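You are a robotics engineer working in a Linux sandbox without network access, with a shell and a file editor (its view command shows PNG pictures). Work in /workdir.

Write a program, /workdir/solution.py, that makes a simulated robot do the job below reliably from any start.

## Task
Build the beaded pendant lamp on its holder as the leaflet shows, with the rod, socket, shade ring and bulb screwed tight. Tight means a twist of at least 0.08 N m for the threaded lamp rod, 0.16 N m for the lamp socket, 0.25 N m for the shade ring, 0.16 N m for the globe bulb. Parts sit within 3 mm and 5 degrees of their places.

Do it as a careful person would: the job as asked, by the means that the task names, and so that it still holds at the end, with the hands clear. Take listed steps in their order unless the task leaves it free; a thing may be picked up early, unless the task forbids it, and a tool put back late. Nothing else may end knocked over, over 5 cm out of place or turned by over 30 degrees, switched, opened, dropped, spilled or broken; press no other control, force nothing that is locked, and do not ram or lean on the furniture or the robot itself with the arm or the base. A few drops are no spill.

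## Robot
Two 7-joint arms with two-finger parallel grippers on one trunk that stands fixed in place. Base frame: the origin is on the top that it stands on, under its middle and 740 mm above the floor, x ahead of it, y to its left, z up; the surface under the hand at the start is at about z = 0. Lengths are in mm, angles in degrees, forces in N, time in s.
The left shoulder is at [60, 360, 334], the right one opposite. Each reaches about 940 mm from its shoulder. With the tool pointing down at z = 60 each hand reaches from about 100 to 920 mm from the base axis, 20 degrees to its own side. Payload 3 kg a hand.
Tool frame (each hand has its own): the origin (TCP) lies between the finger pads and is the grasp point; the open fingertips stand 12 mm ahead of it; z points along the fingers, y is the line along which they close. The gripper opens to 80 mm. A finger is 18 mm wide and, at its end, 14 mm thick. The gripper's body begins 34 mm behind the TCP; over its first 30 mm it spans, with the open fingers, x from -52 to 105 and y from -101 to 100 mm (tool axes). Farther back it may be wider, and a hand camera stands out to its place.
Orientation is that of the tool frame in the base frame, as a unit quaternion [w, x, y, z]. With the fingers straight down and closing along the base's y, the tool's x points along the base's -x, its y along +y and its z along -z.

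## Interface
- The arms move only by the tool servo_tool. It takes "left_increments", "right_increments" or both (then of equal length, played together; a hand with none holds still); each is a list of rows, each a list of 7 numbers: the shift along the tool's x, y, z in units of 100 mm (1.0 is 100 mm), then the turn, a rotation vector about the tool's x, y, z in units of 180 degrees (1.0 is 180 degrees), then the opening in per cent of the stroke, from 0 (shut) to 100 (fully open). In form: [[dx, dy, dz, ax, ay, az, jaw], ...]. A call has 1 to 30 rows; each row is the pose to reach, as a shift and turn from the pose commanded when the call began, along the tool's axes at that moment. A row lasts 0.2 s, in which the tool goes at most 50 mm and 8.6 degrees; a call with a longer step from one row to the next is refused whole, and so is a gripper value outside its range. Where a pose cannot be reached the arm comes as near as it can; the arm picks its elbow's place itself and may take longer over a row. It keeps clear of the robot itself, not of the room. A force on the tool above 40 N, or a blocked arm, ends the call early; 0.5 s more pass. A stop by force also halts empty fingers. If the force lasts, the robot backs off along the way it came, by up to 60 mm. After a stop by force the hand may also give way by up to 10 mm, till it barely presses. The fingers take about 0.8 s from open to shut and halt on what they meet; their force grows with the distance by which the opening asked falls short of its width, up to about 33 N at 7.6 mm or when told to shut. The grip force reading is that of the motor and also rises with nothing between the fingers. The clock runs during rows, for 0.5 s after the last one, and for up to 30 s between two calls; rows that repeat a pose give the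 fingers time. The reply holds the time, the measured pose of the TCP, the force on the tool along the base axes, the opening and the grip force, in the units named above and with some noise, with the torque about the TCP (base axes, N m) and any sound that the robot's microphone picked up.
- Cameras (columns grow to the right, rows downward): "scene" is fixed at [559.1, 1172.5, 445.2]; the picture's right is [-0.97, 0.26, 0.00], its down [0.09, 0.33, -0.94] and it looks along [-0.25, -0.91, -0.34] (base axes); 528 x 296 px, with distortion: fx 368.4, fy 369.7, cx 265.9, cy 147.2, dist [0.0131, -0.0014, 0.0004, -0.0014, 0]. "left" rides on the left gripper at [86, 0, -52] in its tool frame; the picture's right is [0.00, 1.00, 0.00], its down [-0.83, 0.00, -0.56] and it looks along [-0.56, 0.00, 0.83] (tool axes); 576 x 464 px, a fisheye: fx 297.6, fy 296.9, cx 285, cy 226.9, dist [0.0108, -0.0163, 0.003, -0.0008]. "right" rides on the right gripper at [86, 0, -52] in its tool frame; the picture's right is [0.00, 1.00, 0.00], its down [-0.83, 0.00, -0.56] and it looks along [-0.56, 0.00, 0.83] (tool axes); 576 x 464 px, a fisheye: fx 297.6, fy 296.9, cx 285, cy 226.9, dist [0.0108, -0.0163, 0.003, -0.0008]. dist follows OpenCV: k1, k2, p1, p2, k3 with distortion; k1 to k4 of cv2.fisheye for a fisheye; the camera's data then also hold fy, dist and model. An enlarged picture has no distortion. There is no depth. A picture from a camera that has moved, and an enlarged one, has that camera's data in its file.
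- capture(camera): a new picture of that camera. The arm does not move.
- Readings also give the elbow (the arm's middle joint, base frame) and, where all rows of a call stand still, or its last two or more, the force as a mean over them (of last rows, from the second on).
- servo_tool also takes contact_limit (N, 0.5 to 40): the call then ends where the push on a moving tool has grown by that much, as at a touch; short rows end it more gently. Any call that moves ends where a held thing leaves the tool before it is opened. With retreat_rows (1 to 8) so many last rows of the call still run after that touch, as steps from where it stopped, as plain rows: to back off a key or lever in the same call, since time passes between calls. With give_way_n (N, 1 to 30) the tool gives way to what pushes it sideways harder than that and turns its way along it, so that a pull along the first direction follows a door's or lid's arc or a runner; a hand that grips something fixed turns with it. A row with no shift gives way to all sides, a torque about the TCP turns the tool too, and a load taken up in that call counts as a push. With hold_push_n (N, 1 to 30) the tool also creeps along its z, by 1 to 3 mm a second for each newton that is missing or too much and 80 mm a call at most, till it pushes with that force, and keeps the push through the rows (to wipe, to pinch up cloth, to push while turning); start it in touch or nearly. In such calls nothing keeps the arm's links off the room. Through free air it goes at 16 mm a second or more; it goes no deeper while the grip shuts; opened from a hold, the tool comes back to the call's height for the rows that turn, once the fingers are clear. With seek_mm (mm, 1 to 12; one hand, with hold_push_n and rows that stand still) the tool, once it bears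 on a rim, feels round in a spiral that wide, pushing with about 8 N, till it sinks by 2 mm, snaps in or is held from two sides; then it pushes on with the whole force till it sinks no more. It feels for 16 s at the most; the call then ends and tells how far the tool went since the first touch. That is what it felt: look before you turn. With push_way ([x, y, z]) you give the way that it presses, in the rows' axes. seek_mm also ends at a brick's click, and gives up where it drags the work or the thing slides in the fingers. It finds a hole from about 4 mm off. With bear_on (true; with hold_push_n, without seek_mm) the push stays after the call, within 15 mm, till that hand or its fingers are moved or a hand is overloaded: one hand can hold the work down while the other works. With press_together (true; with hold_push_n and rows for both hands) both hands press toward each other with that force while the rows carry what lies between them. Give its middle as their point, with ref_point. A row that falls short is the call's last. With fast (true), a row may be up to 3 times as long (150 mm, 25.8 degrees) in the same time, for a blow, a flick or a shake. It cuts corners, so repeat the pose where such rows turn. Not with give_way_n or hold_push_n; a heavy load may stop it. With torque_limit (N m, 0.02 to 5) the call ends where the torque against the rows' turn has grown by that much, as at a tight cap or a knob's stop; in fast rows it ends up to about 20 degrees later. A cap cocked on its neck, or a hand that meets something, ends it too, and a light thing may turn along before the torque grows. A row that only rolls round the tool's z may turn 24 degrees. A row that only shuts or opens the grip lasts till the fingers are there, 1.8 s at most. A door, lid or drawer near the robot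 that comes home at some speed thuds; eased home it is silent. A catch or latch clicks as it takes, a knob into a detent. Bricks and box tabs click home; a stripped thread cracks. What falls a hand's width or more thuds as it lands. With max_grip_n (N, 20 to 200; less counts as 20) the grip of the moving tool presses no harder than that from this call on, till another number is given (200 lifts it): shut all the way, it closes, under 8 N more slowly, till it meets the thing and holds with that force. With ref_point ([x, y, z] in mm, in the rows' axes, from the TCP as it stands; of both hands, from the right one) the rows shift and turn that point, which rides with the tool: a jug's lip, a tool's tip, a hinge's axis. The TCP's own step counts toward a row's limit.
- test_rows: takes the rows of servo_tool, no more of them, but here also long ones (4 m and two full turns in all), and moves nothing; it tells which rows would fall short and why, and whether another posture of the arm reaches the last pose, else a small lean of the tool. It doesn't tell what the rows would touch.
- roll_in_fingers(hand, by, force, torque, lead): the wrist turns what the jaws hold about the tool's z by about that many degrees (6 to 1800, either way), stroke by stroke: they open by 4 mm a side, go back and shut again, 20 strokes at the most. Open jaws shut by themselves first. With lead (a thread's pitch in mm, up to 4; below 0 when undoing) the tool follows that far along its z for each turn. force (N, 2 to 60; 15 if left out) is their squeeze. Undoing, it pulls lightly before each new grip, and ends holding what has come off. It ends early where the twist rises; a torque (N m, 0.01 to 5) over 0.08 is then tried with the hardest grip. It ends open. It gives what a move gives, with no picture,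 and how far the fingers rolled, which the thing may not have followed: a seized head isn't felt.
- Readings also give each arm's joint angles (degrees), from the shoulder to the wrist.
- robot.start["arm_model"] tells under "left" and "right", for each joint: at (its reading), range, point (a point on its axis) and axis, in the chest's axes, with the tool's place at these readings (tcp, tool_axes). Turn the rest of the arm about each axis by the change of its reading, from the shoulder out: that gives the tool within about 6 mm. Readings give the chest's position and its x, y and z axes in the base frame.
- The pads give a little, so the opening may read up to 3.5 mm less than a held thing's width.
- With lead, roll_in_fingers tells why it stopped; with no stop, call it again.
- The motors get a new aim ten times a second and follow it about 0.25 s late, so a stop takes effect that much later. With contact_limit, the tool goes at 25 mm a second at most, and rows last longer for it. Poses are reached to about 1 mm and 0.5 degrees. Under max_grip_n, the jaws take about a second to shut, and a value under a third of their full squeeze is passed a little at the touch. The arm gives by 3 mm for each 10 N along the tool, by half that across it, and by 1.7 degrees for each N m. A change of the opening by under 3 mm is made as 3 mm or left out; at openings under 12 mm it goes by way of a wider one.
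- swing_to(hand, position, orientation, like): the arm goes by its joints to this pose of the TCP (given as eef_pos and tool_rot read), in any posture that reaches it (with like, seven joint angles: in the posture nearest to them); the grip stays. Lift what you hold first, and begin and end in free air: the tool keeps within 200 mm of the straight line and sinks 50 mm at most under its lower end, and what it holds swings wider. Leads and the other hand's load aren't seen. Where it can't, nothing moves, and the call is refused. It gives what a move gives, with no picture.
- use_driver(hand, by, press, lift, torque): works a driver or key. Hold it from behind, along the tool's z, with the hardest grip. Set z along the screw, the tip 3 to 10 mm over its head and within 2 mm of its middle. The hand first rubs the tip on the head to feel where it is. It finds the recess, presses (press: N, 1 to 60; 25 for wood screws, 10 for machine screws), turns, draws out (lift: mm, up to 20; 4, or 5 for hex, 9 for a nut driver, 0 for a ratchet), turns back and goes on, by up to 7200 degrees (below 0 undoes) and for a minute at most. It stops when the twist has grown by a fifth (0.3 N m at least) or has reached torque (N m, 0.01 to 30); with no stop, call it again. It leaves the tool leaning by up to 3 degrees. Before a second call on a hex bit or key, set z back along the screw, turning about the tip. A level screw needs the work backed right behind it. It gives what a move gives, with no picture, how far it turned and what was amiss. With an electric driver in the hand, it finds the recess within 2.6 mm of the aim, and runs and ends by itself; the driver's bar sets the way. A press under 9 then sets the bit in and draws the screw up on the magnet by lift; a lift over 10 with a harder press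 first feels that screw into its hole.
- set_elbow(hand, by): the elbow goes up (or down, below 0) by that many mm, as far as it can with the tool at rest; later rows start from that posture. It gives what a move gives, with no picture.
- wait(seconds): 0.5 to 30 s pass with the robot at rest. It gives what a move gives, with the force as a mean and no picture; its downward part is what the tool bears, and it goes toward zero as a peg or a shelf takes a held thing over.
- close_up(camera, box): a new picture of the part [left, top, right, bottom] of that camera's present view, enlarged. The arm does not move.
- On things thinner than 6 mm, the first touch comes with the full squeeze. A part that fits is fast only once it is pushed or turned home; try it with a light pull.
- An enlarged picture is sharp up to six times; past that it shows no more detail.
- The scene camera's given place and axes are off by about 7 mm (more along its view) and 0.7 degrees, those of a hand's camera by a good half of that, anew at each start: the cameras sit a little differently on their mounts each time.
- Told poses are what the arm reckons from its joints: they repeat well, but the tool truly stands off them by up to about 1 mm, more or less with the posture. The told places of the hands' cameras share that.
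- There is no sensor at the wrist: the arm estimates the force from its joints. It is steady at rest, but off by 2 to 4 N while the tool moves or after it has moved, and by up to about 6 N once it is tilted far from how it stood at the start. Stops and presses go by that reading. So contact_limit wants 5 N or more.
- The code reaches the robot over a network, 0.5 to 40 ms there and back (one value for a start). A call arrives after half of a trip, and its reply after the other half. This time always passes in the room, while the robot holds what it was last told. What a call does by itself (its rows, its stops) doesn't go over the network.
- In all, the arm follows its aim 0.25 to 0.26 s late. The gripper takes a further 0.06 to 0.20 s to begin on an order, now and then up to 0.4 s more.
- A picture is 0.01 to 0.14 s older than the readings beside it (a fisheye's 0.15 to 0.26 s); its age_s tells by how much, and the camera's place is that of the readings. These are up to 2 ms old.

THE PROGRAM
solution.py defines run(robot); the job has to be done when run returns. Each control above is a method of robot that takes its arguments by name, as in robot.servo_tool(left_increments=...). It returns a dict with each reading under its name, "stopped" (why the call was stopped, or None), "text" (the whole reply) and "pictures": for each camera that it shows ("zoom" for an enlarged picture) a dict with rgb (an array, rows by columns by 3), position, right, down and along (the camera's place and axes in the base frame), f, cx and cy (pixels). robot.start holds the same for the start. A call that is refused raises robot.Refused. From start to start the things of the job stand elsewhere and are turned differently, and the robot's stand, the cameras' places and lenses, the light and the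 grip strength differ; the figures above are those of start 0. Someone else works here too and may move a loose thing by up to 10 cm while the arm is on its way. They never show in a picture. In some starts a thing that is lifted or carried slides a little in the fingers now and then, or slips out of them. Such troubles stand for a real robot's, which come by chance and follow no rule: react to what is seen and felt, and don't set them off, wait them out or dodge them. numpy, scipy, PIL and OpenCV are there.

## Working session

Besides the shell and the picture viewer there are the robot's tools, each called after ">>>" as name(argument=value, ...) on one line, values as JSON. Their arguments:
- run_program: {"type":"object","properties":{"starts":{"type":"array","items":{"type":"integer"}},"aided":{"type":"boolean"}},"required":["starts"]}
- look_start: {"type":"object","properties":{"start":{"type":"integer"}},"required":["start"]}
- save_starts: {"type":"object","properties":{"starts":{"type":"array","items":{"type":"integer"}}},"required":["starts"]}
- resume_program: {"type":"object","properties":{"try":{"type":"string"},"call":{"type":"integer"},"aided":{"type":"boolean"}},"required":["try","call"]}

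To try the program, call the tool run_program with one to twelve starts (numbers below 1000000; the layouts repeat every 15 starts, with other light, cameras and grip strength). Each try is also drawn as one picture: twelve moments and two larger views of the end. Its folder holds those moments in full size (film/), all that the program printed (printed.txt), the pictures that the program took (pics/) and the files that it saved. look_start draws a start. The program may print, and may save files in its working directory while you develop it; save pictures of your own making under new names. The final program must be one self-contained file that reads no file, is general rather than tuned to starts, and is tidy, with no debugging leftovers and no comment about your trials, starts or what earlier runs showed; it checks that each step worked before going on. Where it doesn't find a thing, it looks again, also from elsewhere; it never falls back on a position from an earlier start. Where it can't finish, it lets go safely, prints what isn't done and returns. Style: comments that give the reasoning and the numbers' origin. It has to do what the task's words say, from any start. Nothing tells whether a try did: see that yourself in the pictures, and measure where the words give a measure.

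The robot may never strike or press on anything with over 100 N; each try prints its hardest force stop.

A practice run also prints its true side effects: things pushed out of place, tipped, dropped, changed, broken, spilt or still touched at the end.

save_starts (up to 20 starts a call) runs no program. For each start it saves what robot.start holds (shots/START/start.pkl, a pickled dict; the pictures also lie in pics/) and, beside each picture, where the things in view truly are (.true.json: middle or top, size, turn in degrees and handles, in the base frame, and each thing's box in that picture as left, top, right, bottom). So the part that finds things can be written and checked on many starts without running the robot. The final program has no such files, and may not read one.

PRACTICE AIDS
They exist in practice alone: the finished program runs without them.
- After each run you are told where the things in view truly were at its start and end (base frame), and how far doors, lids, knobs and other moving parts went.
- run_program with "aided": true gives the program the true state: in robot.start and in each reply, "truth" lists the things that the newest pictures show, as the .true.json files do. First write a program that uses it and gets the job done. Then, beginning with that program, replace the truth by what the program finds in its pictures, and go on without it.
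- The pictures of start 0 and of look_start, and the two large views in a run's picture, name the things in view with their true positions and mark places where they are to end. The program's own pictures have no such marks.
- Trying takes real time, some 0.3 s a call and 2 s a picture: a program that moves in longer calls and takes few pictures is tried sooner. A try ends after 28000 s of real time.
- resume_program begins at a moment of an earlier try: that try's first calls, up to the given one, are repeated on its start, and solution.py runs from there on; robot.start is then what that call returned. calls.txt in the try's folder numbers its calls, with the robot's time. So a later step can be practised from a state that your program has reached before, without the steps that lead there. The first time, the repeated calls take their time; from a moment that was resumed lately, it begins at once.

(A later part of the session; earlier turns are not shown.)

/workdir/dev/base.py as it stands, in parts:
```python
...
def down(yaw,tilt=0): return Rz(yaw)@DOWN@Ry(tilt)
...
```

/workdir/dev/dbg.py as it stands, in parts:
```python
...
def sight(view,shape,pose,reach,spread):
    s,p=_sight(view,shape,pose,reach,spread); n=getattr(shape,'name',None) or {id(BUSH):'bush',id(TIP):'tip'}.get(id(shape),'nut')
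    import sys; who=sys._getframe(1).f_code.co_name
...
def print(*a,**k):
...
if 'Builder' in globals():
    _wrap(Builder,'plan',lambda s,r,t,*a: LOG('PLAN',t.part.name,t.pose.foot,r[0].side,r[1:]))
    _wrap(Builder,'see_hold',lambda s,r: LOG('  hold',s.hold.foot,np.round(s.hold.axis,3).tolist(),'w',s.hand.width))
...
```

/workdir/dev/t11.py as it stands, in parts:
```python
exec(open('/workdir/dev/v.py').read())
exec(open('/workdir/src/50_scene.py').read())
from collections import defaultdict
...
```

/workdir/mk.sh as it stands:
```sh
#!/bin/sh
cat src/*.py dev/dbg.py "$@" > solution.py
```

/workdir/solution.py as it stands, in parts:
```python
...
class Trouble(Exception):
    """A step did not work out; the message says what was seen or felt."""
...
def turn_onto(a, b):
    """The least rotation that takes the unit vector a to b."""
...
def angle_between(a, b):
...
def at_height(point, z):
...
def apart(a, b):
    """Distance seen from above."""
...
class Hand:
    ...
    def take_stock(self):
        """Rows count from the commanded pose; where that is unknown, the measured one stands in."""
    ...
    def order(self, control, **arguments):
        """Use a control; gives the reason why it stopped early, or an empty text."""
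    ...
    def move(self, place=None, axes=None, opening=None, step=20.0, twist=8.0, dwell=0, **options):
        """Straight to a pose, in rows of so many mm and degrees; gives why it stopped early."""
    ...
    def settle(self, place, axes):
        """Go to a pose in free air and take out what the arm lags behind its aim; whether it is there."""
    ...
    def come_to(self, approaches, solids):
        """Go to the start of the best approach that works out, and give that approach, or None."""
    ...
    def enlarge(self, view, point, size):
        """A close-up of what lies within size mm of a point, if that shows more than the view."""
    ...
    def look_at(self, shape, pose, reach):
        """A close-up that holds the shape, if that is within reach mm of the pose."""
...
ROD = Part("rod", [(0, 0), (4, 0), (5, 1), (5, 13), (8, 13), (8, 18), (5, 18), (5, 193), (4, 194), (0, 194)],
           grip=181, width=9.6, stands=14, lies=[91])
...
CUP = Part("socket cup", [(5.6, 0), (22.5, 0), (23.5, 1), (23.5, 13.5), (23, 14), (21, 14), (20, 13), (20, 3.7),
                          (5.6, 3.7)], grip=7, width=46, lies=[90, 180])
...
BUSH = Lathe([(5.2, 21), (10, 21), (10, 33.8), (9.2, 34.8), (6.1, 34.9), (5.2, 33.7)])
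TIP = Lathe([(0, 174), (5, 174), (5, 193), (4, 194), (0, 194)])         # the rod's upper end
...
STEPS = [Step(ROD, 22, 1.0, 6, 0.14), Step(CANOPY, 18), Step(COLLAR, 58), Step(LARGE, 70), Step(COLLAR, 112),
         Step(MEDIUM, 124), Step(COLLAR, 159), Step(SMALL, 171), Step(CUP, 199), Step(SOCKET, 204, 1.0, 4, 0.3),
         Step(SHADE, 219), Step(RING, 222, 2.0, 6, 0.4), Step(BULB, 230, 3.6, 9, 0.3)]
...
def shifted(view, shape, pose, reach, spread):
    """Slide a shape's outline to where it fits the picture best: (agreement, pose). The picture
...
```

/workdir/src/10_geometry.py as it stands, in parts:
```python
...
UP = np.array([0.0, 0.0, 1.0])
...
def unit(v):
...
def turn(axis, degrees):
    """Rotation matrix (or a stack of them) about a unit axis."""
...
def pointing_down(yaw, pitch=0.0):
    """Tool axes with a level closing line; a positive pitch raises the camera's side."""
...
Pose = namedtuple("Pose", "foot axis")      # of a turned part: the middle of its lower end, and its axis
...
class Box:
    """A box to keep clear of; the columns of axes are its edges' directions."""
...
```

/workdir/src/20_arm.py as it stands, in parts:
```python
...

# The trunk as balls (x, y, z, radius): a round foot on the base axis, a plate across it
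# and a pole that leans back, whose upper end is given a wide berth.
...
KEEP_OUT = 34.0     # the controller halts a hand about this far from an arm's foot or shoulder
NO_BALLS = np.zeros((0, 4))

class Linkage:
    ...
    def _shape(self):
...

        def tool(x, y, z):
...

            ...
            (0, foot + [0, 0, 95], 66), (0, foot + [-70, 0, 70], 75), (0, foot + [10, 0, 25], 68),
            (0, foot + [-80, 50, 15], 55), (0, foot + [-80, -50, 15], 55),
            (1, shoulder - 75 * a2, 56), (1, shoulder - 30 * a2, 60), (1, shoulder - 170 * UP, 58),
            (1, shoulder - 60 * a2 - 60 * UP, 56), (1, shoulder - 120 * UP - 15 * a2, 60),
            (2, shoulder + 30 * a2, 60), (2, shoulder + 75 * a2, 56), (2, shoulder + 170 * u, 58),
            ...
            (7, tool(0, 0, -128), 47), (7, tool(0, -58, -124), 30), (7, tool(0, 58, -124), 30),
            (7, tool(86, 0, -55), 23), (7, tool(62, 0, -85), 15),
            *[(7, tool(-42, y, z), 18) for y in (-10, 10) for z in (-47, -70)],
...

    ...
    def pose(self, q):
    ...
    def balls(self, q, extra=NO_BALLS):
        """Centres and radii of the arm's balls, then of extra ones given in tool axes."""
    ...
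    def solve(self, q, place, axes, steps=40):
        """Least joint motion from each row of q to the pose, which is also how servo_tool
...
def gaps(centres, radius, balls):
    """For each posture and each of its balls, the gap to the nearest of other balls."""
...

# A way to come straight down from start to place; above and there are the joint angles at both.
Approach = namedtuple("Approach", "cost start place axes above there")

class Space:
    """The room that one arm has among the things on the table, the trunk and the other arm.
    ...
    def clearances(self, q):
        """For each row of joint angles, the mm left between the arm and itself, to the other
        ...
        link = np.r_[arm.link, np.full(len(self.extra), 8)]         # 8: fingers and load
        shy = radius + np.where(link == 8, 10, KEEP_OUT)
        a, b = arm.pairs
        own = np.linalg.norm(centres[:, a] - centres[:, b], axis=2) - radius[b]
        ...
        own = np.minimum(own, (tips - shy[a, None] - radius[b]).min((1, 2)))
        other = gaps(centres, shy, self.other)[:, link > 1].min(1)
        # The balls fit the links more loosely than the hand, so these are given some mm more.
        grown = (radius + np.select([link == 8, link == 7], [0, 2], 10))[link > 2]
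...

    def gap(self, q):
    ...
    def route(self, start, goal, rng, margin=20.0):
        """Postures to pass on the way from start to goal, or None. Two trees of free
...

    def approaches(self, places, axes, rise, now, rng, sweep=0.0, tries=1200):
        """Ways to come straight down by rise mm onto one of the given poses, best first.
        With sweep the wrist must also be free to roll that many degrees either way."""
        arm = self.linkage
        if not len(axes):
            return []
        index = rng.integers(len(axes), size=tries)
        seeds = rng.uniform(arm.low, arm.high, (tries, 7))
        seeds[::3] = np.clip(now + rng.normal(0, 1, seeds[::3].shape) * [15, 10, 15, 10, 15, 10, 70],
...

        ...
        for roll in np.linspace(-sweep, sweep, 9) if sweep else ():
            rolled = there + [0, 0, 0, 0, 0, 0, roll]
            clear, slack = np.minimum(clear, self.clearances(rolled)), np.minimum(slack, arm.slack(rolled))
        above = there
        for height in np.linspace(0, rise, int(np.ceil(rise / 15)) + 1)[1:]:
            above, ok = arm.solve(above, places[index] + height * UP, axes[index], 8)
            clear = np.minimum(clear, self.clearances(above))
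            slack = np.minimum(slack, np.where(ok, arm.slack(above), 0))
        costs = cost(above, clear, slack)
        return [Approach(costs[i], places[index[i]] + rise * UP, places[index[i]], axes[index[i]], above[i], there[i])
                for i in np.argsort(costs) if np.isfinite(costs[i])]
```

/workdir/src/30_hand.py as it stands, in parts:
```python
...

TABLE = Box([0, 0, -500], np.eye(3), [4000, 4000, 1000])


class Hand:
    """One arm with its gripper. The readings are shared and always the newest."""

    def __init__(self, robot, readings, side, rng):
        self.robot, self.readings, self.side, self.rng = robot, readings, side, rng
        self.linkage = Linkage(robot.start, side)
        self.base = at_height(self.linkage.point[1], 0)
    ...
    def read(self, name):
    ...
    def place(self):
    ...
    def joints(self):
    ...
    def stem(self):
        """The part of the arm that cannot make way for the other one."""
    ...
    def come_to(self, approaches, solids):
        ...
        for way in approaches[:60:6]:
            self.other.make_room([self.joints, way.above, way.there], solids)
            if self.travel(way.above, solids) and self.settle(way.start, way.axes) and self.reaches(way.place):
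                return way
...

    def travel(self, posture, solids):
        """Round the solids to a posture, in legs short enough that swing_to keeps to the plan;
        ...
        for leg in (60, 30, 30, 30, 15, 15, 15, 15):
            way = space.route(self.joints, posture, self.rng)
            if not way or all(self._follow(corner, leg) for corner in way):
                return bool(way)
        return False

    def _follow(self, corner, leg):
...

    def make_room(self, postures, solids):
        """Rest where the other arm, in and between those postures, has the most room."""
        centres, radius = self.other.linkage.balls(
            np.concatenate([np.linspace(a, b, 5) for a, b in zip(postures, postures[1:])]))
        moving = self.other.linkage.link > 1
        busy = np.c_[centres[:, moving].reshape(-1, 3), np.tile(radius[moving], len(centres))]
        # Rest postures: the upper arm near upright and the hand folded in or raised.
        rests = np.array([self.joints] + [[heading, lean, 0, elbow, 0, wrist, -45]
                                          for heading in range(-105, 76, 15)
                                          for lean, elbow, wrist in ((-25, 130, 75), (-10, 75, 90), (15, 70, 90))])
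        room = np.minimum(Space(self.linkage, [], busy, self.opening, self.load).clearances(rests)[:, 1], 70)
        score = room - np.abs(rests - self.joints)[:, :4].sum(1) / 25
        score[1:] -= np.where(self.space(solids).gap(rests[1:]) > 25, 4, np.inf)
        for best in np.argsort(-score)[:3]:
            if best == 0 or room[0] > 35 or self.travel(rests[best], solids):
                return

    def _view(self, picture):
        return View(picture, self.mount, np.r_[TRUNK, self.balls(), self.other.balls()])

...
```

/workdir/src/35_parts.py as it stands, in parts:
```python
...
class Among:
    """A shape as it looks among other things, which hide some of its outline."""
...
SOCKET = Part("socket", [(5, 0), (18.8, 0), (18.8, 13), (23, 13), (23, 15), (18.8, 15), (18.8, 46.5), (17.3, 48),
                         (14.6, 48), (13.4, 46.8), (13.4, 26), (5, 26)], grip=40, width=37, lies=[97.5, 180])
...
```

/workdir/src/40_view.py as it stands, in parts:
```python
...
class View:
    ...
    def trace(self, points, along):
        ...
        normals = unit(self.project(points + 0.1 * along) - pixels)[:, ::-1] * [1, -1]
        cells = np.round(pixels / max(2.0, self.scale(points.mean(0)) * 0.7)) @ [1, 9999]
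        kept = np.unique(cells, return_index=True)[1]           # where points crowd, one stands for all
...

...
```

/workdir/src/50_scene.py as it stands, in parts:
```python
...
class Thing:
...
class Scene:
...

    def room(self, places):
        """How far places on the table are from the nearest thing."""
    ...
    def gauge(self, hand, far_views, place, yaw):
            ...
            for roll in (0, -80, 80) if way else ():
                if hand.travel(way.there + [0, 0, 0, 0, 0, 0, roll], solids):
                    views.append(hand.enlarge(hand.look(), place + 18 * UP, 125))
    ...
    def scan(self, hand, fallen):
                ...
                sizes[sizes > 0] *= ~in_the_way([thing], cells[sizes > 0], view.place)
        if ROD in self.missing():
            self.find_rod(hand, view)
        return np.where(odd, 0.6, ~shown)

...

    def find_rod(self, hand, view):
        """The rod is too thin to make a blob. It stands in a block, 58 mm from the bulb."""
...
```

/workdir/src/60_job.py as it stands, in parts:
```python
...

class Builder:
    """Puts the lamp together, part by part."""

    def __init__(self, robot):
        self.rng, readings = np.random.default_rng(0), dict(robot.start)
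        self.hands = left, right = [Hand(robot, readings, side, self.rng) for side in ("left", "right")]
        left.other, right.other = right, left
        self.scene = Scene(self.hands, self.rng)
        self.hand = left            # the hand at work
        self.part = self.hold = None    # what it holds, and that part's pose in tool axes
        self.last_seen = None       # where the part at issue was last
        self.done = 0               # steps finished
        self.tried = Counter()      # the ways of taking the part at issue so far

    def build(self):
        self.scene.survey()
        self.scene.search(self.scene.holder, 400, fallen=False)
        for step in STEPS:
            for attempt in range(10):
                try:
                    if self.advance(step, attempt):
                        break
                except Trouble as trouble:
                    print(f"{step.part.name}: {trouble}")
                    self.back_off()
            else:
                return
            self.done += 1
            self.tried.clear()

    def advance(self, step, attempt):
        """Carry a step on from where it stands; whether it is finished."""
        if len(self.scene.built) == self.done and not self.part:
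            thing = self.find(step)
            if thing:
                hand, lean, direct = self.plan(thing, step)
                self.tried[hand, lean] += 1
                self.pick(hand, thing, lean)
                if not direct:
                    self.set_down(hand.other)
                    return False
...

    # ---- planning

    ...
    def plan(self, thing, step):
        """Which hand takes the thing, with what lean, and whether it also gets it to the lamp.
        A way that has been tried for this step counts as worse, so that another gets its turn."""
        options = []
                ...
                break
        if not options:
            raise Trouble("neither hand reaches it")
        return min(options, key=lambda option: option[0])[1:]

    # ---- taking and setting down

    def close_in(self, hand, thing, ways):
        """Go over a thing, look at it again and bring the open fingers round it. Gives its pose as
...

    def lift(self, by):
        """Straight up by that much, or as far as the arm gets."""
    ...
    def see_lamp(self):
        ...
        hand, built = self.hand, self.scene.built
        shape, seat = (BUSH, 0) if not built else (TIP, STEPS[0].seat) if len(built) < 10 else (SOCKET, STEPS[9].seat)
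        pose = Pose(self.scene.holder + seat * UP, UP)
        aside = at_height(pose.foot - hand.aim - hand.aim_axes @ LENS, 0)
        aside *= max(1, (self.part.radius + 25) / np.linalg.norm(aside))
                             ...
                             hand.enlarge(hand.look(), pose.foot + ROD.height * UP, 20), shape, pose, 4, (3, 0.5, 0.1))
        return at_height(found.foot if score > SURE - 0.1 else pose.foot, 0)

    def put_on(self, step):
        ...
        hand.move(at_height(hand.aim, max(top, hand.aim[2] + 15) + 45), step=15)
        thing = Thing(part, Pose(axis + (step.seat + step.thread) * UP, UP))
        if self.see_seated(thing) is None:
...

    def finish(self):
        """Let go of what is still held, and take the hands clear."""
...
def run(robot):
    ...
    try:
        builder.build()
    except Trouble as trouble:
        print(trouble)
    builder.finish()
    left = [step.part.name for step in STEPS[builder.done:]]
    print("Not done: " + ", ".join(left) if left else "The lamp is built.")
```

```bash
cd /workdir; sed -i 's/self.scale(points.mean(0)) \* 0.7))/self.scale(points.mean(0)) * 1.4))/' src/40_view.py; python dev/t11.py 030_start13 030_start28 031_start15 031_start18 | grep -v "^canopy\|^shade 0"; python dev/t10.py 030_start13 030_start28 | grep "bead\|collar\|rod\|tip\|bush\|cup"
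```

```text
bulb 0.62/39[mediu 0.13/-38] 0.74/47[shade 0.26/-28] 0.74/43[colla 0.20/-26] 0.63/42[large 0.15/-37] 0.94/46[large 0.13/-39] 0.71/45[large 0.26/-16] 0.69/45[large 0.34/-1]
collar 0.74/73[small 0.45/17] 0.85/90[small 0.51/27] 0.82/92[small 0.52/30] 0.59/48[small 0.36/2] 0.86/87[small 0.53/30] 0.84/86[small 0.52/29] 0.83/89[small 0.47/21] 0.95/105[small 0.52/33] 0.90/97[large 0.41/12] 0.82/82[large 0.47/23] 0.90/102[large 0.44/16] 0.78/81[small 0.53/30]
large bead 0.58/43[bulb 0.44/6] 0.78/72[bulb 0.57/16] 0.63/52[mediu 0.47/24] 0.73/74[mediu 0.56/39] 0.60/46[bulb 0.53/16] 0.65/55[mediu 0.43/14]
medium bead 0.71/64[small 0.49/24] 0.73/69[small 0.50/28] 0.65/56[small 0.50/28] 0.74/72[small 0.49/23]
none 0.20/-20 0.06/-34 0.05/-39 0.09/-32 0.07/-39 0.20/-13 0.20/-12 0.22/-25 0.21/-25 0.21/-18 0.13/-24 0.16/-14 0.15/-20 0.15/-18 0.24/-21 0.18/-14 0.17/-17 0.28/-8 0.30/-7 0.33/-3 0.13/-35 0.03/-44 0.07/-45 0.31/-4 0.15/-32 0.15/-31 0.10/-39 0.24/-12 0.06/-39 0.22/-21 0.14/-33 0.43/28 0.42/24 0.43/28
shade ring 0.84/152[socke 0.44/36] 0.85/149[socke 0.45/43] 0.57/70[bulb 0.36/1] 0.84/148[bulb 0.51/18]
small bead 0.80/83[mediu 0.46/20] 0.79/80[mediu 0.60/49] 0.75/74[mediu 0.44/16] 0.72/65[mediu 0.44/16]
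socket 0.83/195[socke 0.50/47] 0.86/204[socke 0.49/48] 0.76/174[bulb 0.32/-3] 0.78/172[small 0.38/5] 0.74/162[mediu 0.42/12]
socket cup 0.79/140[shade 0.57/66] 0.83/153[socke 0.49/59] 0.69/116[shade 0.38/11] 0.71/120[shade 0.45/31]
bush see_lamp 0.86>0.85(0.1) 0.85>0.85(0.1)
collar close_in 0.88>0.85(0.1) 0.94>0.94(0.0) 0.89>0.88(0.1) 0.89>0.89(0.0) 0.95>0.95(0.0) 0.90>0.89(0.1)
collar see_hold 0.82>0.80(0.1) 0.76>0.75(0.0) 0.79>0.81(0.0) 0.80>0.81(0.1) 0.75>0.74(0.0) 0.80>0.81(0.0)
collar see_seated* 0.55>0.84(0.4) 0.61>0.85(0.1) 0.57>0.82(0.1) 0.56>0.83(0.0) 0.63>0.87(0.4) 0.58>0.87(0.7)
large bead close_in 0.81>0.73(0.2) 0.94>0.95(1.2) 0.79>0.68(0.0)
large bead see_hold 0.65>0.64(0.5) 0.77>0.79(0.3)
large bead see_seated* 0.46>0.54(-0.8) 0.51>0.56(0.2)
medium bead close_in 0.74>0.72(0.1) 0.75>0.76(0.2)
medium bead see_hold 0.72>0.61(0.5) 0.80>0.81(0.2)
medium bead see_seated* 0.40>0.52(-0.1) 0.40>0.56(0.2)
rod close_in 0.69>0.71(0.0) 0.64>0.67(0.3)
rod close_in* 0.61>0.60(0.3) 0.58>0.58(0.1)
rod find_rod 0.68>0.68(0.1) 0.70>0.69(0.1)
rod see_hold 0.68>0.70(0.2) 0.67>0.67(0.3)
rod see_seated* 0.60>0.60(-1.2) 0.61>0.62(0.7) 0.64>0.62(-1.6) 0.65>0.65(0.4)
small bead close_in 0.86>0.85(0.1) 0.91>0.91(0.1)
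small bead see_hold 0.71>0.71(0.3) 0.75>0.75(0.0)
small bead see_seated* 0.56>0.78(-0.1) 0.50>0.74(0.6)
socket cup close_in 0.73>0.73(0.0) 0.73>0.74(0.0)
socket cup see_hold 0.69>0.71(0.0) 0.67>0.71(0.0)
socket cup see_seated* 0.68>0.77(0.1) 0.70>0.79(-0.0)
tip see_lamp 0.85>0.86(0.2) 0.89>0.88(0.1) 0.65>0.45(1.3) 0.83>0.89(0.2) 0.83>0.83(0.2) 0.18>0.17(0.2)
```

```bash
cd /workdir; python - <<'E'
def sub(f,*pairs):
    s=open(f).read()
    for a,b in pairs:
        assert s.count(a)==1,(f,a,s.count(a)); s=s.replace(a,b)
    open(f,'w').write(s)
sub('src/40_view.py',("""        cells = np.round(pixels / max(2.0, self.scale(points.mean(0)) * 1.4)) @ [1, 9999]
""","""        spacing = np.clip(np.ptp(points, axis=0).max() / 25, 0.7, 1.4) * self.scale(points.mean(0))
        cells = np.round(pixels / max(spacing, 2)) @ [1, 9999]
"""))
s=open('src/20_arm.py').read()
a=s.index("# The trunk as balls"); b=s.index("NO_BALLS =")
s=s[:a]+'''# The trunk as balls (x, y, z, radius), as the pictures show it: a round foot on the base axis,
# a plate across it that ends in a flange behind, and a pole that leans back, whose upper end
# is given a wide berth.
TRUNK = np.array([[0, 0, 25, 56], [0, 0, 70, 46], [-84, 0, 106, 21]]
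                 + [[x, y, 94, 14] for x in range(-96, 70, 18) for y in (-15, 15)]
                 + [[-84 + 24 * np.cos(a), 24 * np.sin(a), 102, 9] for a in np.radians(np.arange(0, 360, 30))]
                 + [[-15 - 0.19 * h, 0, 120 + h, 30] for h in range(0, 800, 40)]
                 + [[-180, 0, z, 110] for z in (1000, 1130)], float)

# How far the controller keeps a hand from its own arm's foot, and the arms apart (by test_rows).
OWN_KEEP_OUT, KEEP_OUT = 34.0, 24.0
'''+s[b:]
open('src/20_arm.py','w').write(s)
sub('src/20_arm.py',
("""(0, foot + [-80, -50, 15], 55),
            (1, shoulder - 75 * a2, 56), (1, shoulder - 30 * a2, 60), (1, shoulder - 170 * UP, 58),
""","""(0, foot + [-80, -50, 15], 55), (0, shoulder - 170 * UP, 58),
            (1, shoulder - 75 * a2, 56), (1, shoulder - 30 * a2, 60),
"""),
("        shy = radius + np.where(link == 8, 10, KEEP_OUT)\n","        shy = radius + np.where(link == 8, 10, OWN_KEEP_OUT)\n"),
("        other = gaps(centres, shy, self.other)[:, link > 1].min(1)\n","        other = gaps(centres, np.minimum(shy, radius + KEEP_OUT), self.other)[:, link > 0].min(1)\n"),
("""# A way to come straight down from start to place; above and there are the joint angles at both.
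Approach = namedtuple("Approach", "cost start place axes above there")""",
"""# A way to go straight from start to place. above and there are the joint angles at both;
# rolled are those to which the wrist may have to roll there.
Approach = namedtuple("Approach", "cost start place axes above there rolled")
ROLL = np.eye(7)[6]"""),
("""    def approaches(self, places, axes, rise, now, rng, sweep=0.0, tries=1200):
        \"\"\"Ways to come straight down by rise mm onto one of the given poses, best first.
        With sweep the wrist must also be free to roll that many degrees either way.\"\"\"
        arm = self.linkage
        if not len(axes):
            return []
""","""    def approaches(self, places, axes, rise, now, rng, sweep=0.0, tries=1200):
        \"\"\"Ways to come straight to one of the given poses, best first: from rise mm above, or from
        its own offset. With sweep the wrist must also be free to roll that many degrees either way.\"\"\"
        arm = self.linkage
        if not len(axes):
            return []
        offsets = rise if np.ndim(rise) else np.tile(rise * UP, (len(axes), 1))
"""),
("""            rolled = there + [0, 0, 0, 0, 0, 0, roll]
""","""            rolled = there + roll * ROLL
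"""),
("""        for height in np.linspace(0, rise, int(np.ceil(rise / 15)) + 1)[1:]:
            above, ok = arm.solve(above, places[index] + height * UP, axes[index], 8)
""","""        for share in np.linspace(0, 1, int(np.ceil(np.linalg.norm(offsets[0]) / 15)) + 1)[1:]:
            above, ok = arm.solve(above, (places + share * offsets)[index], axes[index], 8)
"""),
("""        return [Approach(costs[i], places[index[i]] + rise * UP, places[index[i]], axes[index[i]], above[i], there[i])
                for i in np.argsort(costs) if np.isfinite(costs[i])]""",
"""        return [Approach(costs[i], places[k] + offsets[k], places[k], axes[k], above[i], there[i],
                         there[i] + np.outer([-1, 1], ROLL) * (90 if sweep else 0))
                for i, k in zip(np.argsort(costs), index[np.argsort(costs)]) if np.isfinite(costs[i])]"""))
s=open('src/30_hand.py').read()
a=s.index("    def make_room("); b=s.index("    def _view(")
s=s[:a]+'''    def make_room(self, postures, solids):
        """Rest where the other arm, in and between those postures, has the most room."""
        centres, radius = self.other.linkage.balls(
            np.concatenate([np.linspace(a, b, 5) for a, b in zip(postures, postures[1:])]))
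        moving = self.other.linkage.link > 0
        busy = np.c_[centres[:, moving].reshape(-1, 3), np.tile(radius[moving], len(centres))]
        space = Space(self.linkage, [], busy, self.opening, self.load)
        if space.clearances(self.joints[None])[0, 1] > 35:
            return
        rests = RESTS[(self.space(solids).gap(RESTS) > 25) & (self.linkage.pose(RESTS)[0][:, 2] > 380)]
        rests = np.r_[[self.joints], rests]
        score = np.minimum(space.clearances(rests)[:, 1], 70) - np.abs(rests - self.joints)[:, :4].sum(1) / 25
        score[0] += 4       # a small gain is not worth a move
        for best in np.argsort(-score)[:3]:
            if best == 0 or self.travel(rests[best], solids):
                return

'''+s[b:]
open('src/30_hand.py','w').write(s)
sub('src/30_hand.py',
("""TABLE = Box([0, 0, -500], np.eye(3), [4000, 4000, 1000])
""","""TABLE = Box([0, 0, -500], np.eye(3), [4000, 4000, 1000])

# Rest postures: the upper arm near upright and the hand folded in or raised. The shoulder is
# twice as wide as it is deep, so it is also tried twisted against the forearm's heading.
RESTS = np.array([[heading - twist, lean, twist, elbow, 0, wrist, -45]
                  for heading in range(-105, 76, 15) for twist in (-90, -45, 0, 45, 90) if heading - twist > -160
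                  for lean, elbow, wrist in ((-25, 130, 75), (-20, 95, 90), (-15, 70, 90), (15, 70, 90))
                  if heading - twist < 160], float)
"""),
("""            self.other.make_room([self.joints, way.above, way.there], solids)
""","""            self.other.make_room([self.joints, way.above, way.there, *way.rolled], solids)
            if self.space([]).clearances(np.array([way.above, way.there]))[:, 1].min() < -5:
                continue
"""),
("""            way = space.route(self.joints, posture, self.rng)
            if not way or all(self._follow(corner, leg) for corner in way):
                return bool(way)
        return False
""","""            start, way = self.joints, space.route(self.joints, posture, self.rng)
            if not way or all(self._follow(corner, leg) for corner in way):
                return bool(way)
            if leg < 30 and np.abs(self.joints - start).max() < 1:
                break
        return False
"""))
sub('src/50_scene.py',("way.there + [0, 0, 0, 0, 0, 0, roll]","way.there + roll * ROLL"))
E
cat > dev/t12.py <<'E'
# offline: can the ring under the flange be hooked?
exec(open('/workdir/dev/v.py').read())
exec(open('/workdir/src/50_scene.py').read())
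S=pickle.load(open('shots/0/start.pkl','rb')); rng=np.random.default_rng(0)
class Rb: start=S
hands=[Hand(Rb,dict(S),s,rng) for s in('left','right')]; hands[0].other,hands[1].other=hands[1],hands[0]
ring=Thing(RING,Pose(np.array([-110,-3,0.]),UP)); solids=[Thing(SOCKET,Pose(np.array([-69,126,0.]),UP)),Box([35,-105,13],turn(UP,45),[134,56,26]),Thing(BULB,Pose(np.array([20,-122,6.]),UP))]
for h in hands:
  for lean in (-20,-25,-28,-31):
    for side in (-1,1):
      for lat in (47,52):
        axes=pointing_down(YAWS,lean); out=-unit(axes[:,:,2]*[1,1,0])
        tip=ring.pose.foot+3*out+(4+9*np.sin(np.radians(-lean)))*UP
        places=tip-12*axes[:,:,2]-side*lat*axes[:,:,1]
        w=h.approaches(places,axes,-40*axes[:,:,2],solids,[ring],80)
        if w:
            sp=Space(h.linkage,solids,h.other.stem(),80,NO_BALLS,[ring])
            print(h.side,lean,side,lat,round(w[0].cost),w[0].place,round(np.degrees(np.arctan2(*w[0].axes[1::-1,0]))),sp.clearances(w[0].there[None]),w[0].there.round())
E
python dev/t12.py
```

```text
left -25 -1 52 56 [-142.99   38.     18.68] -150 [[ 39.16 187.43   2.68  31.81]] [ 32. -89. 107. 135.  77.  85. 109.]
left -25 1 52 45 [-135.37  -49.1    18.68] 160 [[ 47.63 157.18   1.7   32.75]] [  9. -54. 125. 137.  46.  29.  79.]
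left -28 -1 47 45 [-146.82   27.45   18.82] -140 [[ 59.15 177.27   4.47  31.42]] [ 144.   27.  -18.  137.    2.   45. -196.]
left -28 -1 52 42 [-143.48   37.72   18.82] -150 [[ 60.22 186.73   5.01  33.02]] [ 136.   25.   -9.  140.  -10.   42. -194.]
left -28 1 47 39 [-140.98  -39.39   18.82] 150 [[ 46.58 184.4    4.19  31.73]] [  8. -49. 129. 141.  34.  20.  81.]
left -28 1 52 37 [-135.9   -48.91   18.82] 160 [[ 47.67 159.71   5.01  33.97]] [ 13. -59. 123. 136.  48.  33.  79.]
right -25 -1 52 44 [-142.99   38.     18.68] -150 [[ 45.85 184.59   2.68  31.81]] [  3. -44. 132. 142.  29.  17.  83.]
right -25 1 52 53 [-135.37  -49.1    18.68] 160 [[ 69.63 198.37   1.7   32.75]] [  44.   82.   75.  138.  -87.   97. -159.]
right -28 -1 47 40 [-146.82   27.45   18.82] -140 [[ 42.76 202.01   4.47  31.42]] [  2. -41. 133. 146.  11.   9.  91.]
right -28 -1 52 38 [-143.48   37.72   18.82] -150 [[ 45.65 187.39   5.01  33.02]] [  8. -48. 129. 141.  32.  19.  83.]
right -28 1 47 43 [-140.98  -39.39   18.82] 150 [[ 58.78 187.53   4.19  31.73]] [ 141.   25.  -14.  140.   -7.   42. -196.]
right -28 1 52 39 [-135.9   -48.91   18.82] 160 [[ 61.2  198.27   5.01  33.97]] [ 127.   23.   -0.  143.  -23.   41. -192.]
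```

```bash
cd /workdir; python - <<'E'
def sub(f,*pairs):
    s=open(f).read()
    for a,b in pairs:
        assert s.count(a)==1,(f,a,s.count(a)); s=s.replace(a,b)
    open(f,'w').write(s)
def between(f,a,b,new):
    s=open(f).read(); i=s.index(a); j=s.index(b,i) if b else len(s); open(f,'w').write(s[:i]+new+s[j:])
open('dev/ed.py','w').write('''def sub(f,*pairs):
    s=open(f).read()
    for a,b in pairs:
        assert s.count(a)==1,(f,a,s.count(a)); s=s.replace(a,b)
    open(f,'w').write(s)
def between(f,a,b,new):
    s=open(f).read(); i=s.index(a); j=s.index(b,i) if b else len(s); open(f,'w').write(s[:i]+new+s[j:])
''')
J='src/60_job.py'
between(J,"class Builder:","    # ---- planning",'''class Builder:
    """Puts the lamp together, part by part."""

    def __init__(self, robot):
        self.rng, readings = np.random.default_rng(0), dict(robot.start)
        self.hands = left, right = [Hand(robot, readings, side, self.rng) for side in ("left", "right")]
        left.other, right.other = right, left
        self.scene = Scene(self.hands, self.rng)
        self.hand = left                # the hand at work
        self.part = self.hold = None    # what it holds, and that part's pose in tool axes
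        self.axis = {}                  # for each hand, where it has last seen the lamp's axis
        self.done = 0                   # steps finished
        # Of the step at issue: where its part was last, the ways of taking it so far, and its troubles.
        self.last_seen, self.tried, self.troubles = None, Counter(), Counter()

    def build(self):
        """Work through the steps. One is given up when the same trouble comes a fifth time."""
        for step in STEPS:
            self.last_seen, self.tried, self.troubles = None, Counter(), Counter()
            while True:
                try:
                    self.advance(step)
                    break
                except Trouble as trouble:
                    print(f"{step.part.name}: {trouble}")
                    self.troubles[str(trouble)] += 1
                    self.back_off()
                    if max(self.troubles.values()) == 5 or self.troubles.total() == 20:
                        return
            self.done += 1

    def advance(self, step):
        """Carry a step on to its end, from wherever a trouble has left it."""
        scene = self.scene
        if scene.holder is None:
            scene.survey()
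        if self.part and self.troubles.total() % 3 == 0:        # this hold keeps failing
            self.set_down(self.hand)
        if not self.part and len(scene.built) == self.done and not self.has_landed(step):
            self.fetch(step)
        if self.part:
            self.put_on(step)
        if step.lead:
            self.tighten(step)

    def has_landed(self, step):
        """Whether a part that was lost at the lamp has come down on its seat."""
        scene = self.scene
        return (self.last_seen is not None and apart(self.last_seen, scene.holder) < 100
                and step.part in scene.missing() and self.check_seat(step, step.thread) is not None)

    def fetch(self, step):
        """Get the step's part into a hand that can put it on. On the way it may have to be drawn
        out from under something, stood up or set down for the other hand."""
        for _ in range(4):
            thing = self.find(step.part)
            self.last_seen = thing.middle
            hand, lean, direct = self.plan(thing, step)
            if not hand:
                self.draw_out(thing)
                continue
            self.tried[hand, lean] += 1
            self.pick(hand, thing, lean)
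            if direct:
                return
            self.set_down(hand.other)
        raise Trouble("neither hand gets it to the lamp")

    def find(self, part):
        scene = self.scene
        if part in scene.missing():     # moved or dropped parts come to rest within about 120 mm
            near, spread = (scene.holder, 400) if self.last_seen is None else (at_height(self.last_seen, 0), 120)
            scene.search(near, spread, fallen=self.last_seen is not None or bool(self.troubles))
        things = [thing for thing in scene.loose if thing.part is part]
        if not things:
            raise Trouble("it is nowhere to be seen")
        return max(things, key=lambda thing: (round(abs(thing.pose.axis[2]), 1), -apart(thing.middle, scene.holder)))

''')
sub(J,
("""        if not options:
            raise Trouble("neither hand reaches it")
        return min(options, key=lambda option: option[0])[1:]
""","""        return min(options, key=lambda option: option[0], default=(0, None, 0, False))[1:]
"""),
("""        \"\"\"Which hand takes the thing, with what lean, and whether it also gets it to the lamp.
""","""        \"\"\"Which hand, if any, takes the thing, with what lean, and whether it gets it to the lamp.
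"""))
between(J,"    def close_in(","    def lift(",'''    def close_in(self, hand, thing, ways, opening):
        """Go over a thing, look at it again and bring the open fingers down by it. Gives its pose."""
        self.hand, part, scene = hand, thing.part, self.scene
        hand.move(opening=opening)
        way = hand.come_to(ways, scene.solids())
        if not way:
            raise Trouble(f"the {hand.side} arm finds no way to it")
        shape = Among(part, scene.built[:self.done] if thing in scene.built else [])
        spread = (8, 0.5, 1.5) if part is ROD else resting_spread(thing.pose)
        score, pose = sight(hand.look_at(part, thing.pose, 12), shape, thing.pose, 12, spread)
        if score < SURE - 0.1:
            scene.forget(thing, 0)
            raise Trouble("it is no longer where it was")
        turned = turn_onto(thing.pose.axis, pose.axis) if angle_between(thing.pose.axis, pose.axis) > 1.5 else np.eye(3)
        was, now = (p.foot + p.axis * part.grip for p in (thing.pose, pose))
        place, axes = at_height(now + turned @ (way.place - was), way.place[2]), turned @ way.axes
        hand.settle(place + way.start - way.place, axes)
        if hand.move(place, step=5, contact_limit=10) and hand.place[2] > place[2] + 2.5:
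            hand.move(place + way.start - way.place, step=10)
            scene.forget(thing, 170)        # a neighbour may have been moved here
            raise Trouble("the fingers met something on their way down")
        return pose

    def pick(self, hand, thing, lean):
        part = thing.part
        pose = self.close_in(hand, thing, self.ways_to_take(hand, thing, lean), part.width + 16)
        self.scene.forget(thing, 0)
        hand.move(opening=0, dwell=2)
        if abs(hand.width - part.width) > min(4, 0.7 * part.width):
            raise Trouble(f"the jaws shut to {hand.width} mm, which is not its width")
        hold = in_tool(pose, hand.place, hand.axes)
        hold.foot[1] += part.wall - (hold.foot + hold.axis * part.grip)[1]      # the jaws have centred it
        self.part, self.hold, hand.load = part, hold, part.balls(hold)
        self.lift(60)

    def draw_out(self, thing):
        """Hook one fingertip into a wide opening, the hand leaning away as far as its camera clears
        the table, and draw the thing 90 mm that way. The open fingers' middles are 47 mm out."""
        scene, axes = self.scene, np.tile(pointing_down(YAWS, -26), (2, 1, 1))
        out = -unit(axes[:, :, 2] * [1, 1, 0])
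        places = (thing.pose.foot + 3 * out + 10 * UP - 12 * axes[:, :, 2]
                  + np.repeat([49, -49], len(YAWS))[:, None] * axes[:, :, 1])
        others = scene.lamp() + scene.round_about(but=thing)
        ends = thing.middle + np.multiply.outer([45, 90], out)
        free = np.min([solid.distance(ends) for solid in others], (0, 1)) > thing.part.radius + 5
        for hand in self.hands if thing.part in (RING, CUP) else ():
            ways = hand.approaches(places[free], axes[free], -50 * axes[free, :, 2], others, [thing], 80)
            if ways:
                self.close_in(hand, thing, ways, 80)
                hand.move(hand.aim - 90 * unit(hand.aim_axes[:, 2] * [1, 1, 0]), step=5, contact_limit=10)
                scene.forget(thing, 0)
                self.last_seen = hand.place
                self.lift(60)
                return
        raise Trouble("neither hand reaches it")

''')
sub(J,("""        shape, seat = (BUSH, 0) if not built else (TIP, STEPS[0].seat) if len(built) < 10 else (SOCKET, STEPS[9].seat)
        pose = Pose(self.scene.holder + seat * UP, UP)
""","""        seats = {thing.part: thing.pose.foot[2] for thing in built}
        shape, seat = (SOCKET, seats[SOCKET]) if SOCKET in seats else (TIP, seats[ROD]) if built else (BUSH, 0)
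        pose = Pose(self.axis.get(hand, self.scene.holder) + seat * UP, UP)
"""),
("""        return at_height(found.foot if score > SURE - 0.1 else pose.foot, 0)
""","""        self.axis[hand] = at_height(found.foot if score > SURE else pose.foot, 0)
        return self.axis[hand]
"""))
between(J,"        thing = Thing(part, Pose(axis + (step.seat + step.thread)","    def finish(",'''        if self.check_seat(step, step.thread) is None:
            raise Trouble("it is not on its seat")

    def check_seat(self, step, above):
        """Look for the step's part about so many mm above its seat, and note it as built or not.
        Gives how far above it is, or None. If the view from here leaves doubt, a camera goes round."""
        scene, part = self.scene, step.part
        del scene.built[self.done:]
        pose = Pose(self.axis.get(self.hand, scene.holder) + (step.seat + above) * UP, UP)
        thing, hand = Thing(part, pose), self.hand
        for yaws in (None, YAWS[:18], YAWS[18:]):
            if yaws is not None:        # from 50 degrees up, a camera still sees the shade's floor
                eyes = thing.middle + 230 * turn(UP, yaws) @ turn([0, 1, 0], 40) @ UP
                hand = scene.look_from(eyes, thing.middle, YAWS[::3], scene.solids() + [thing])
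            if hand:
                score, found = sight(hand.look_at(part, pose, 8), Among(part, scene.built), pose, 5, (1, 3, 0.5))
                if score > SURE and found.foot[2] < step.seat + step.thread + 4:
                    scene.built.append(thing)
                    return found.foot[2] - step.seat
        return None

    def tighten(self, step):
        """Take the newest part along its axis and screw it down till the twist has risen."""
        thing = self.scene.built[-1]
        for sweep in (85, 50, 30):
            choice = [(hand, self.ways_to_take(hand, thing, 0, sweep)) for hand in self.hands]
            choice = [(hand, ways) for hand, ways in choice if ways]
            if choice:
                break
        else:
            raise Trouble("neither hand has room to turn it")
        hand, ways = min(choice, key=lambda pair: pair[1][0].cost - 10 * (pair[0] is self.hand) + 12 * self.tried[pair[0]])
        self.tried[hand] += 1
        self.close_in(hand, thing, ways, step.part.width + 16)
        expected, rolled = 360 * step.thread / step.lead, 0
        for _ in range(30):
            # Past the thread's end the pads are slipping, so the twist asked for comes down.
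            torque = step.torque * (1 if rolled < 1.2 * expected else 0.75)
            stopped = hand.order("roll_in_fingers", hand=hand.side, by=1800, force=20, torque=torque, lead=step.lead)
            more = abs(hand.readings["fingers rolled"])
            rolled += more
            if stopped and (more < 30 or rolled > 0.85 * expected) or rolled > 1.5 * expected + 1000:
                break
        hand.take_stock()
        hand.opening = hand.width
        self.lift(60)
        above = self.check_seat(step, 0)
        if above is None or above > 0.6 * step.thread or "twist" not in stopped:
            self.check_seat(step, step.thread if above is None else above)
            raise Trouble(f"it is not screwed tight ({stopped or 'the twist has not risen'})")

''')
sub(J,("""    try:
        builder.build()
    except Trouble as trouble:
        print(trouble)
    builder.finish()
""","""    builder.build()
    builder.finish()
"""))
S='src/50_scene.py'
sub(S,("""    def room(self, places):""","""    def forget(self, thing, reach):
        \"\"\"Count a thing as missing, and the loose ones within reach mm of it.\"\"\"
        self.built = [other for other in self.built if other is not thing]
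        self.loose = [other for other in self.loose if apart(other.middle, thing.middle) > reach]

    def room(self, places):"""),
("""        if ROD in self.missing():
            self.find_rod(hand, view)
""","""        for part in (BULB, ROD):
            if part in self.missing():
                self.look_in_block(hand, view, part)
"""))
between(S,"    def find_rod(",None,'''    def look_in_block(self, hand, view, part):
        """Bulb and rod stand 58 mm apart in a block. The rod is too thin to make a blob, and
        either may lean once it has dropped back into its wide hole."""
        bulb = self.holes.get(BULB, next((thing.pose for thing in self.loose if thing.part is BULB), None))
        if bulb is None or apart(bulb.foot, view.place) > 260:
            return
        if part in self.holes:
            poses = [Pose(self.holes[part].foot, turn(way, lean) @ UP)
                     for way in turn(UP, YAWS[::3])[..., 0] for lean in (1, 3, 5.5, 8)]
        else:
            poses = [Pose(at_height(bulb.foot, ROD.stands) + 58 * way, UP) for way in turn(UP, YAWS)[..., 0]]
        view, spread = hand.enlarge(view, bulb.foot + part.height / 2 * UP, part.height / 2 + 35), (4, 0.5, 1)
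        _, pose = max((shifted(view, part, pose, 6, spread) for pose in poses), key=lambda pair: pair[0])
        score, pose = sight(view, part, pose, 2, spread)
        if score > SURE:
            self.note(Thing(part, pose))
            if not self.holes:
                self.holes = {BULB: bulb, ROD: Pose(pose.foot, UP)}
                x, y, _ = way = unit(at_height(pose.foot - bulb.foot, 0))
                self.fixed.append(Box(at_height(bulb.foot, 0) + 24 * way, turn(UP, np.degrees(np.arctan2(y, x))),
                                      [134, 56, 52]))
''')
sub('src/20_arm.py',("(7, tool(86, 0, -55), 23), (7, tool(62, 0, -85), 15),","(7, tool(86, 0, -55), 23), (7, tool(97, 0, -46), 9), (7, tool(62, 0, -85), 15),"))
sub('dev/dbg.py',("n=getattr(shape,'name',None)","n=getattr(getattr(shape,'shape',shape),'name',None)"),("r[0].side,r[1:]","r[0] and r[0].side,r[1:]"))
E
python --version; ./mk.sh; python -c "exec(open('solution.py').read())"; rm -f log.txt
```

```text
Python 3.13.15
```

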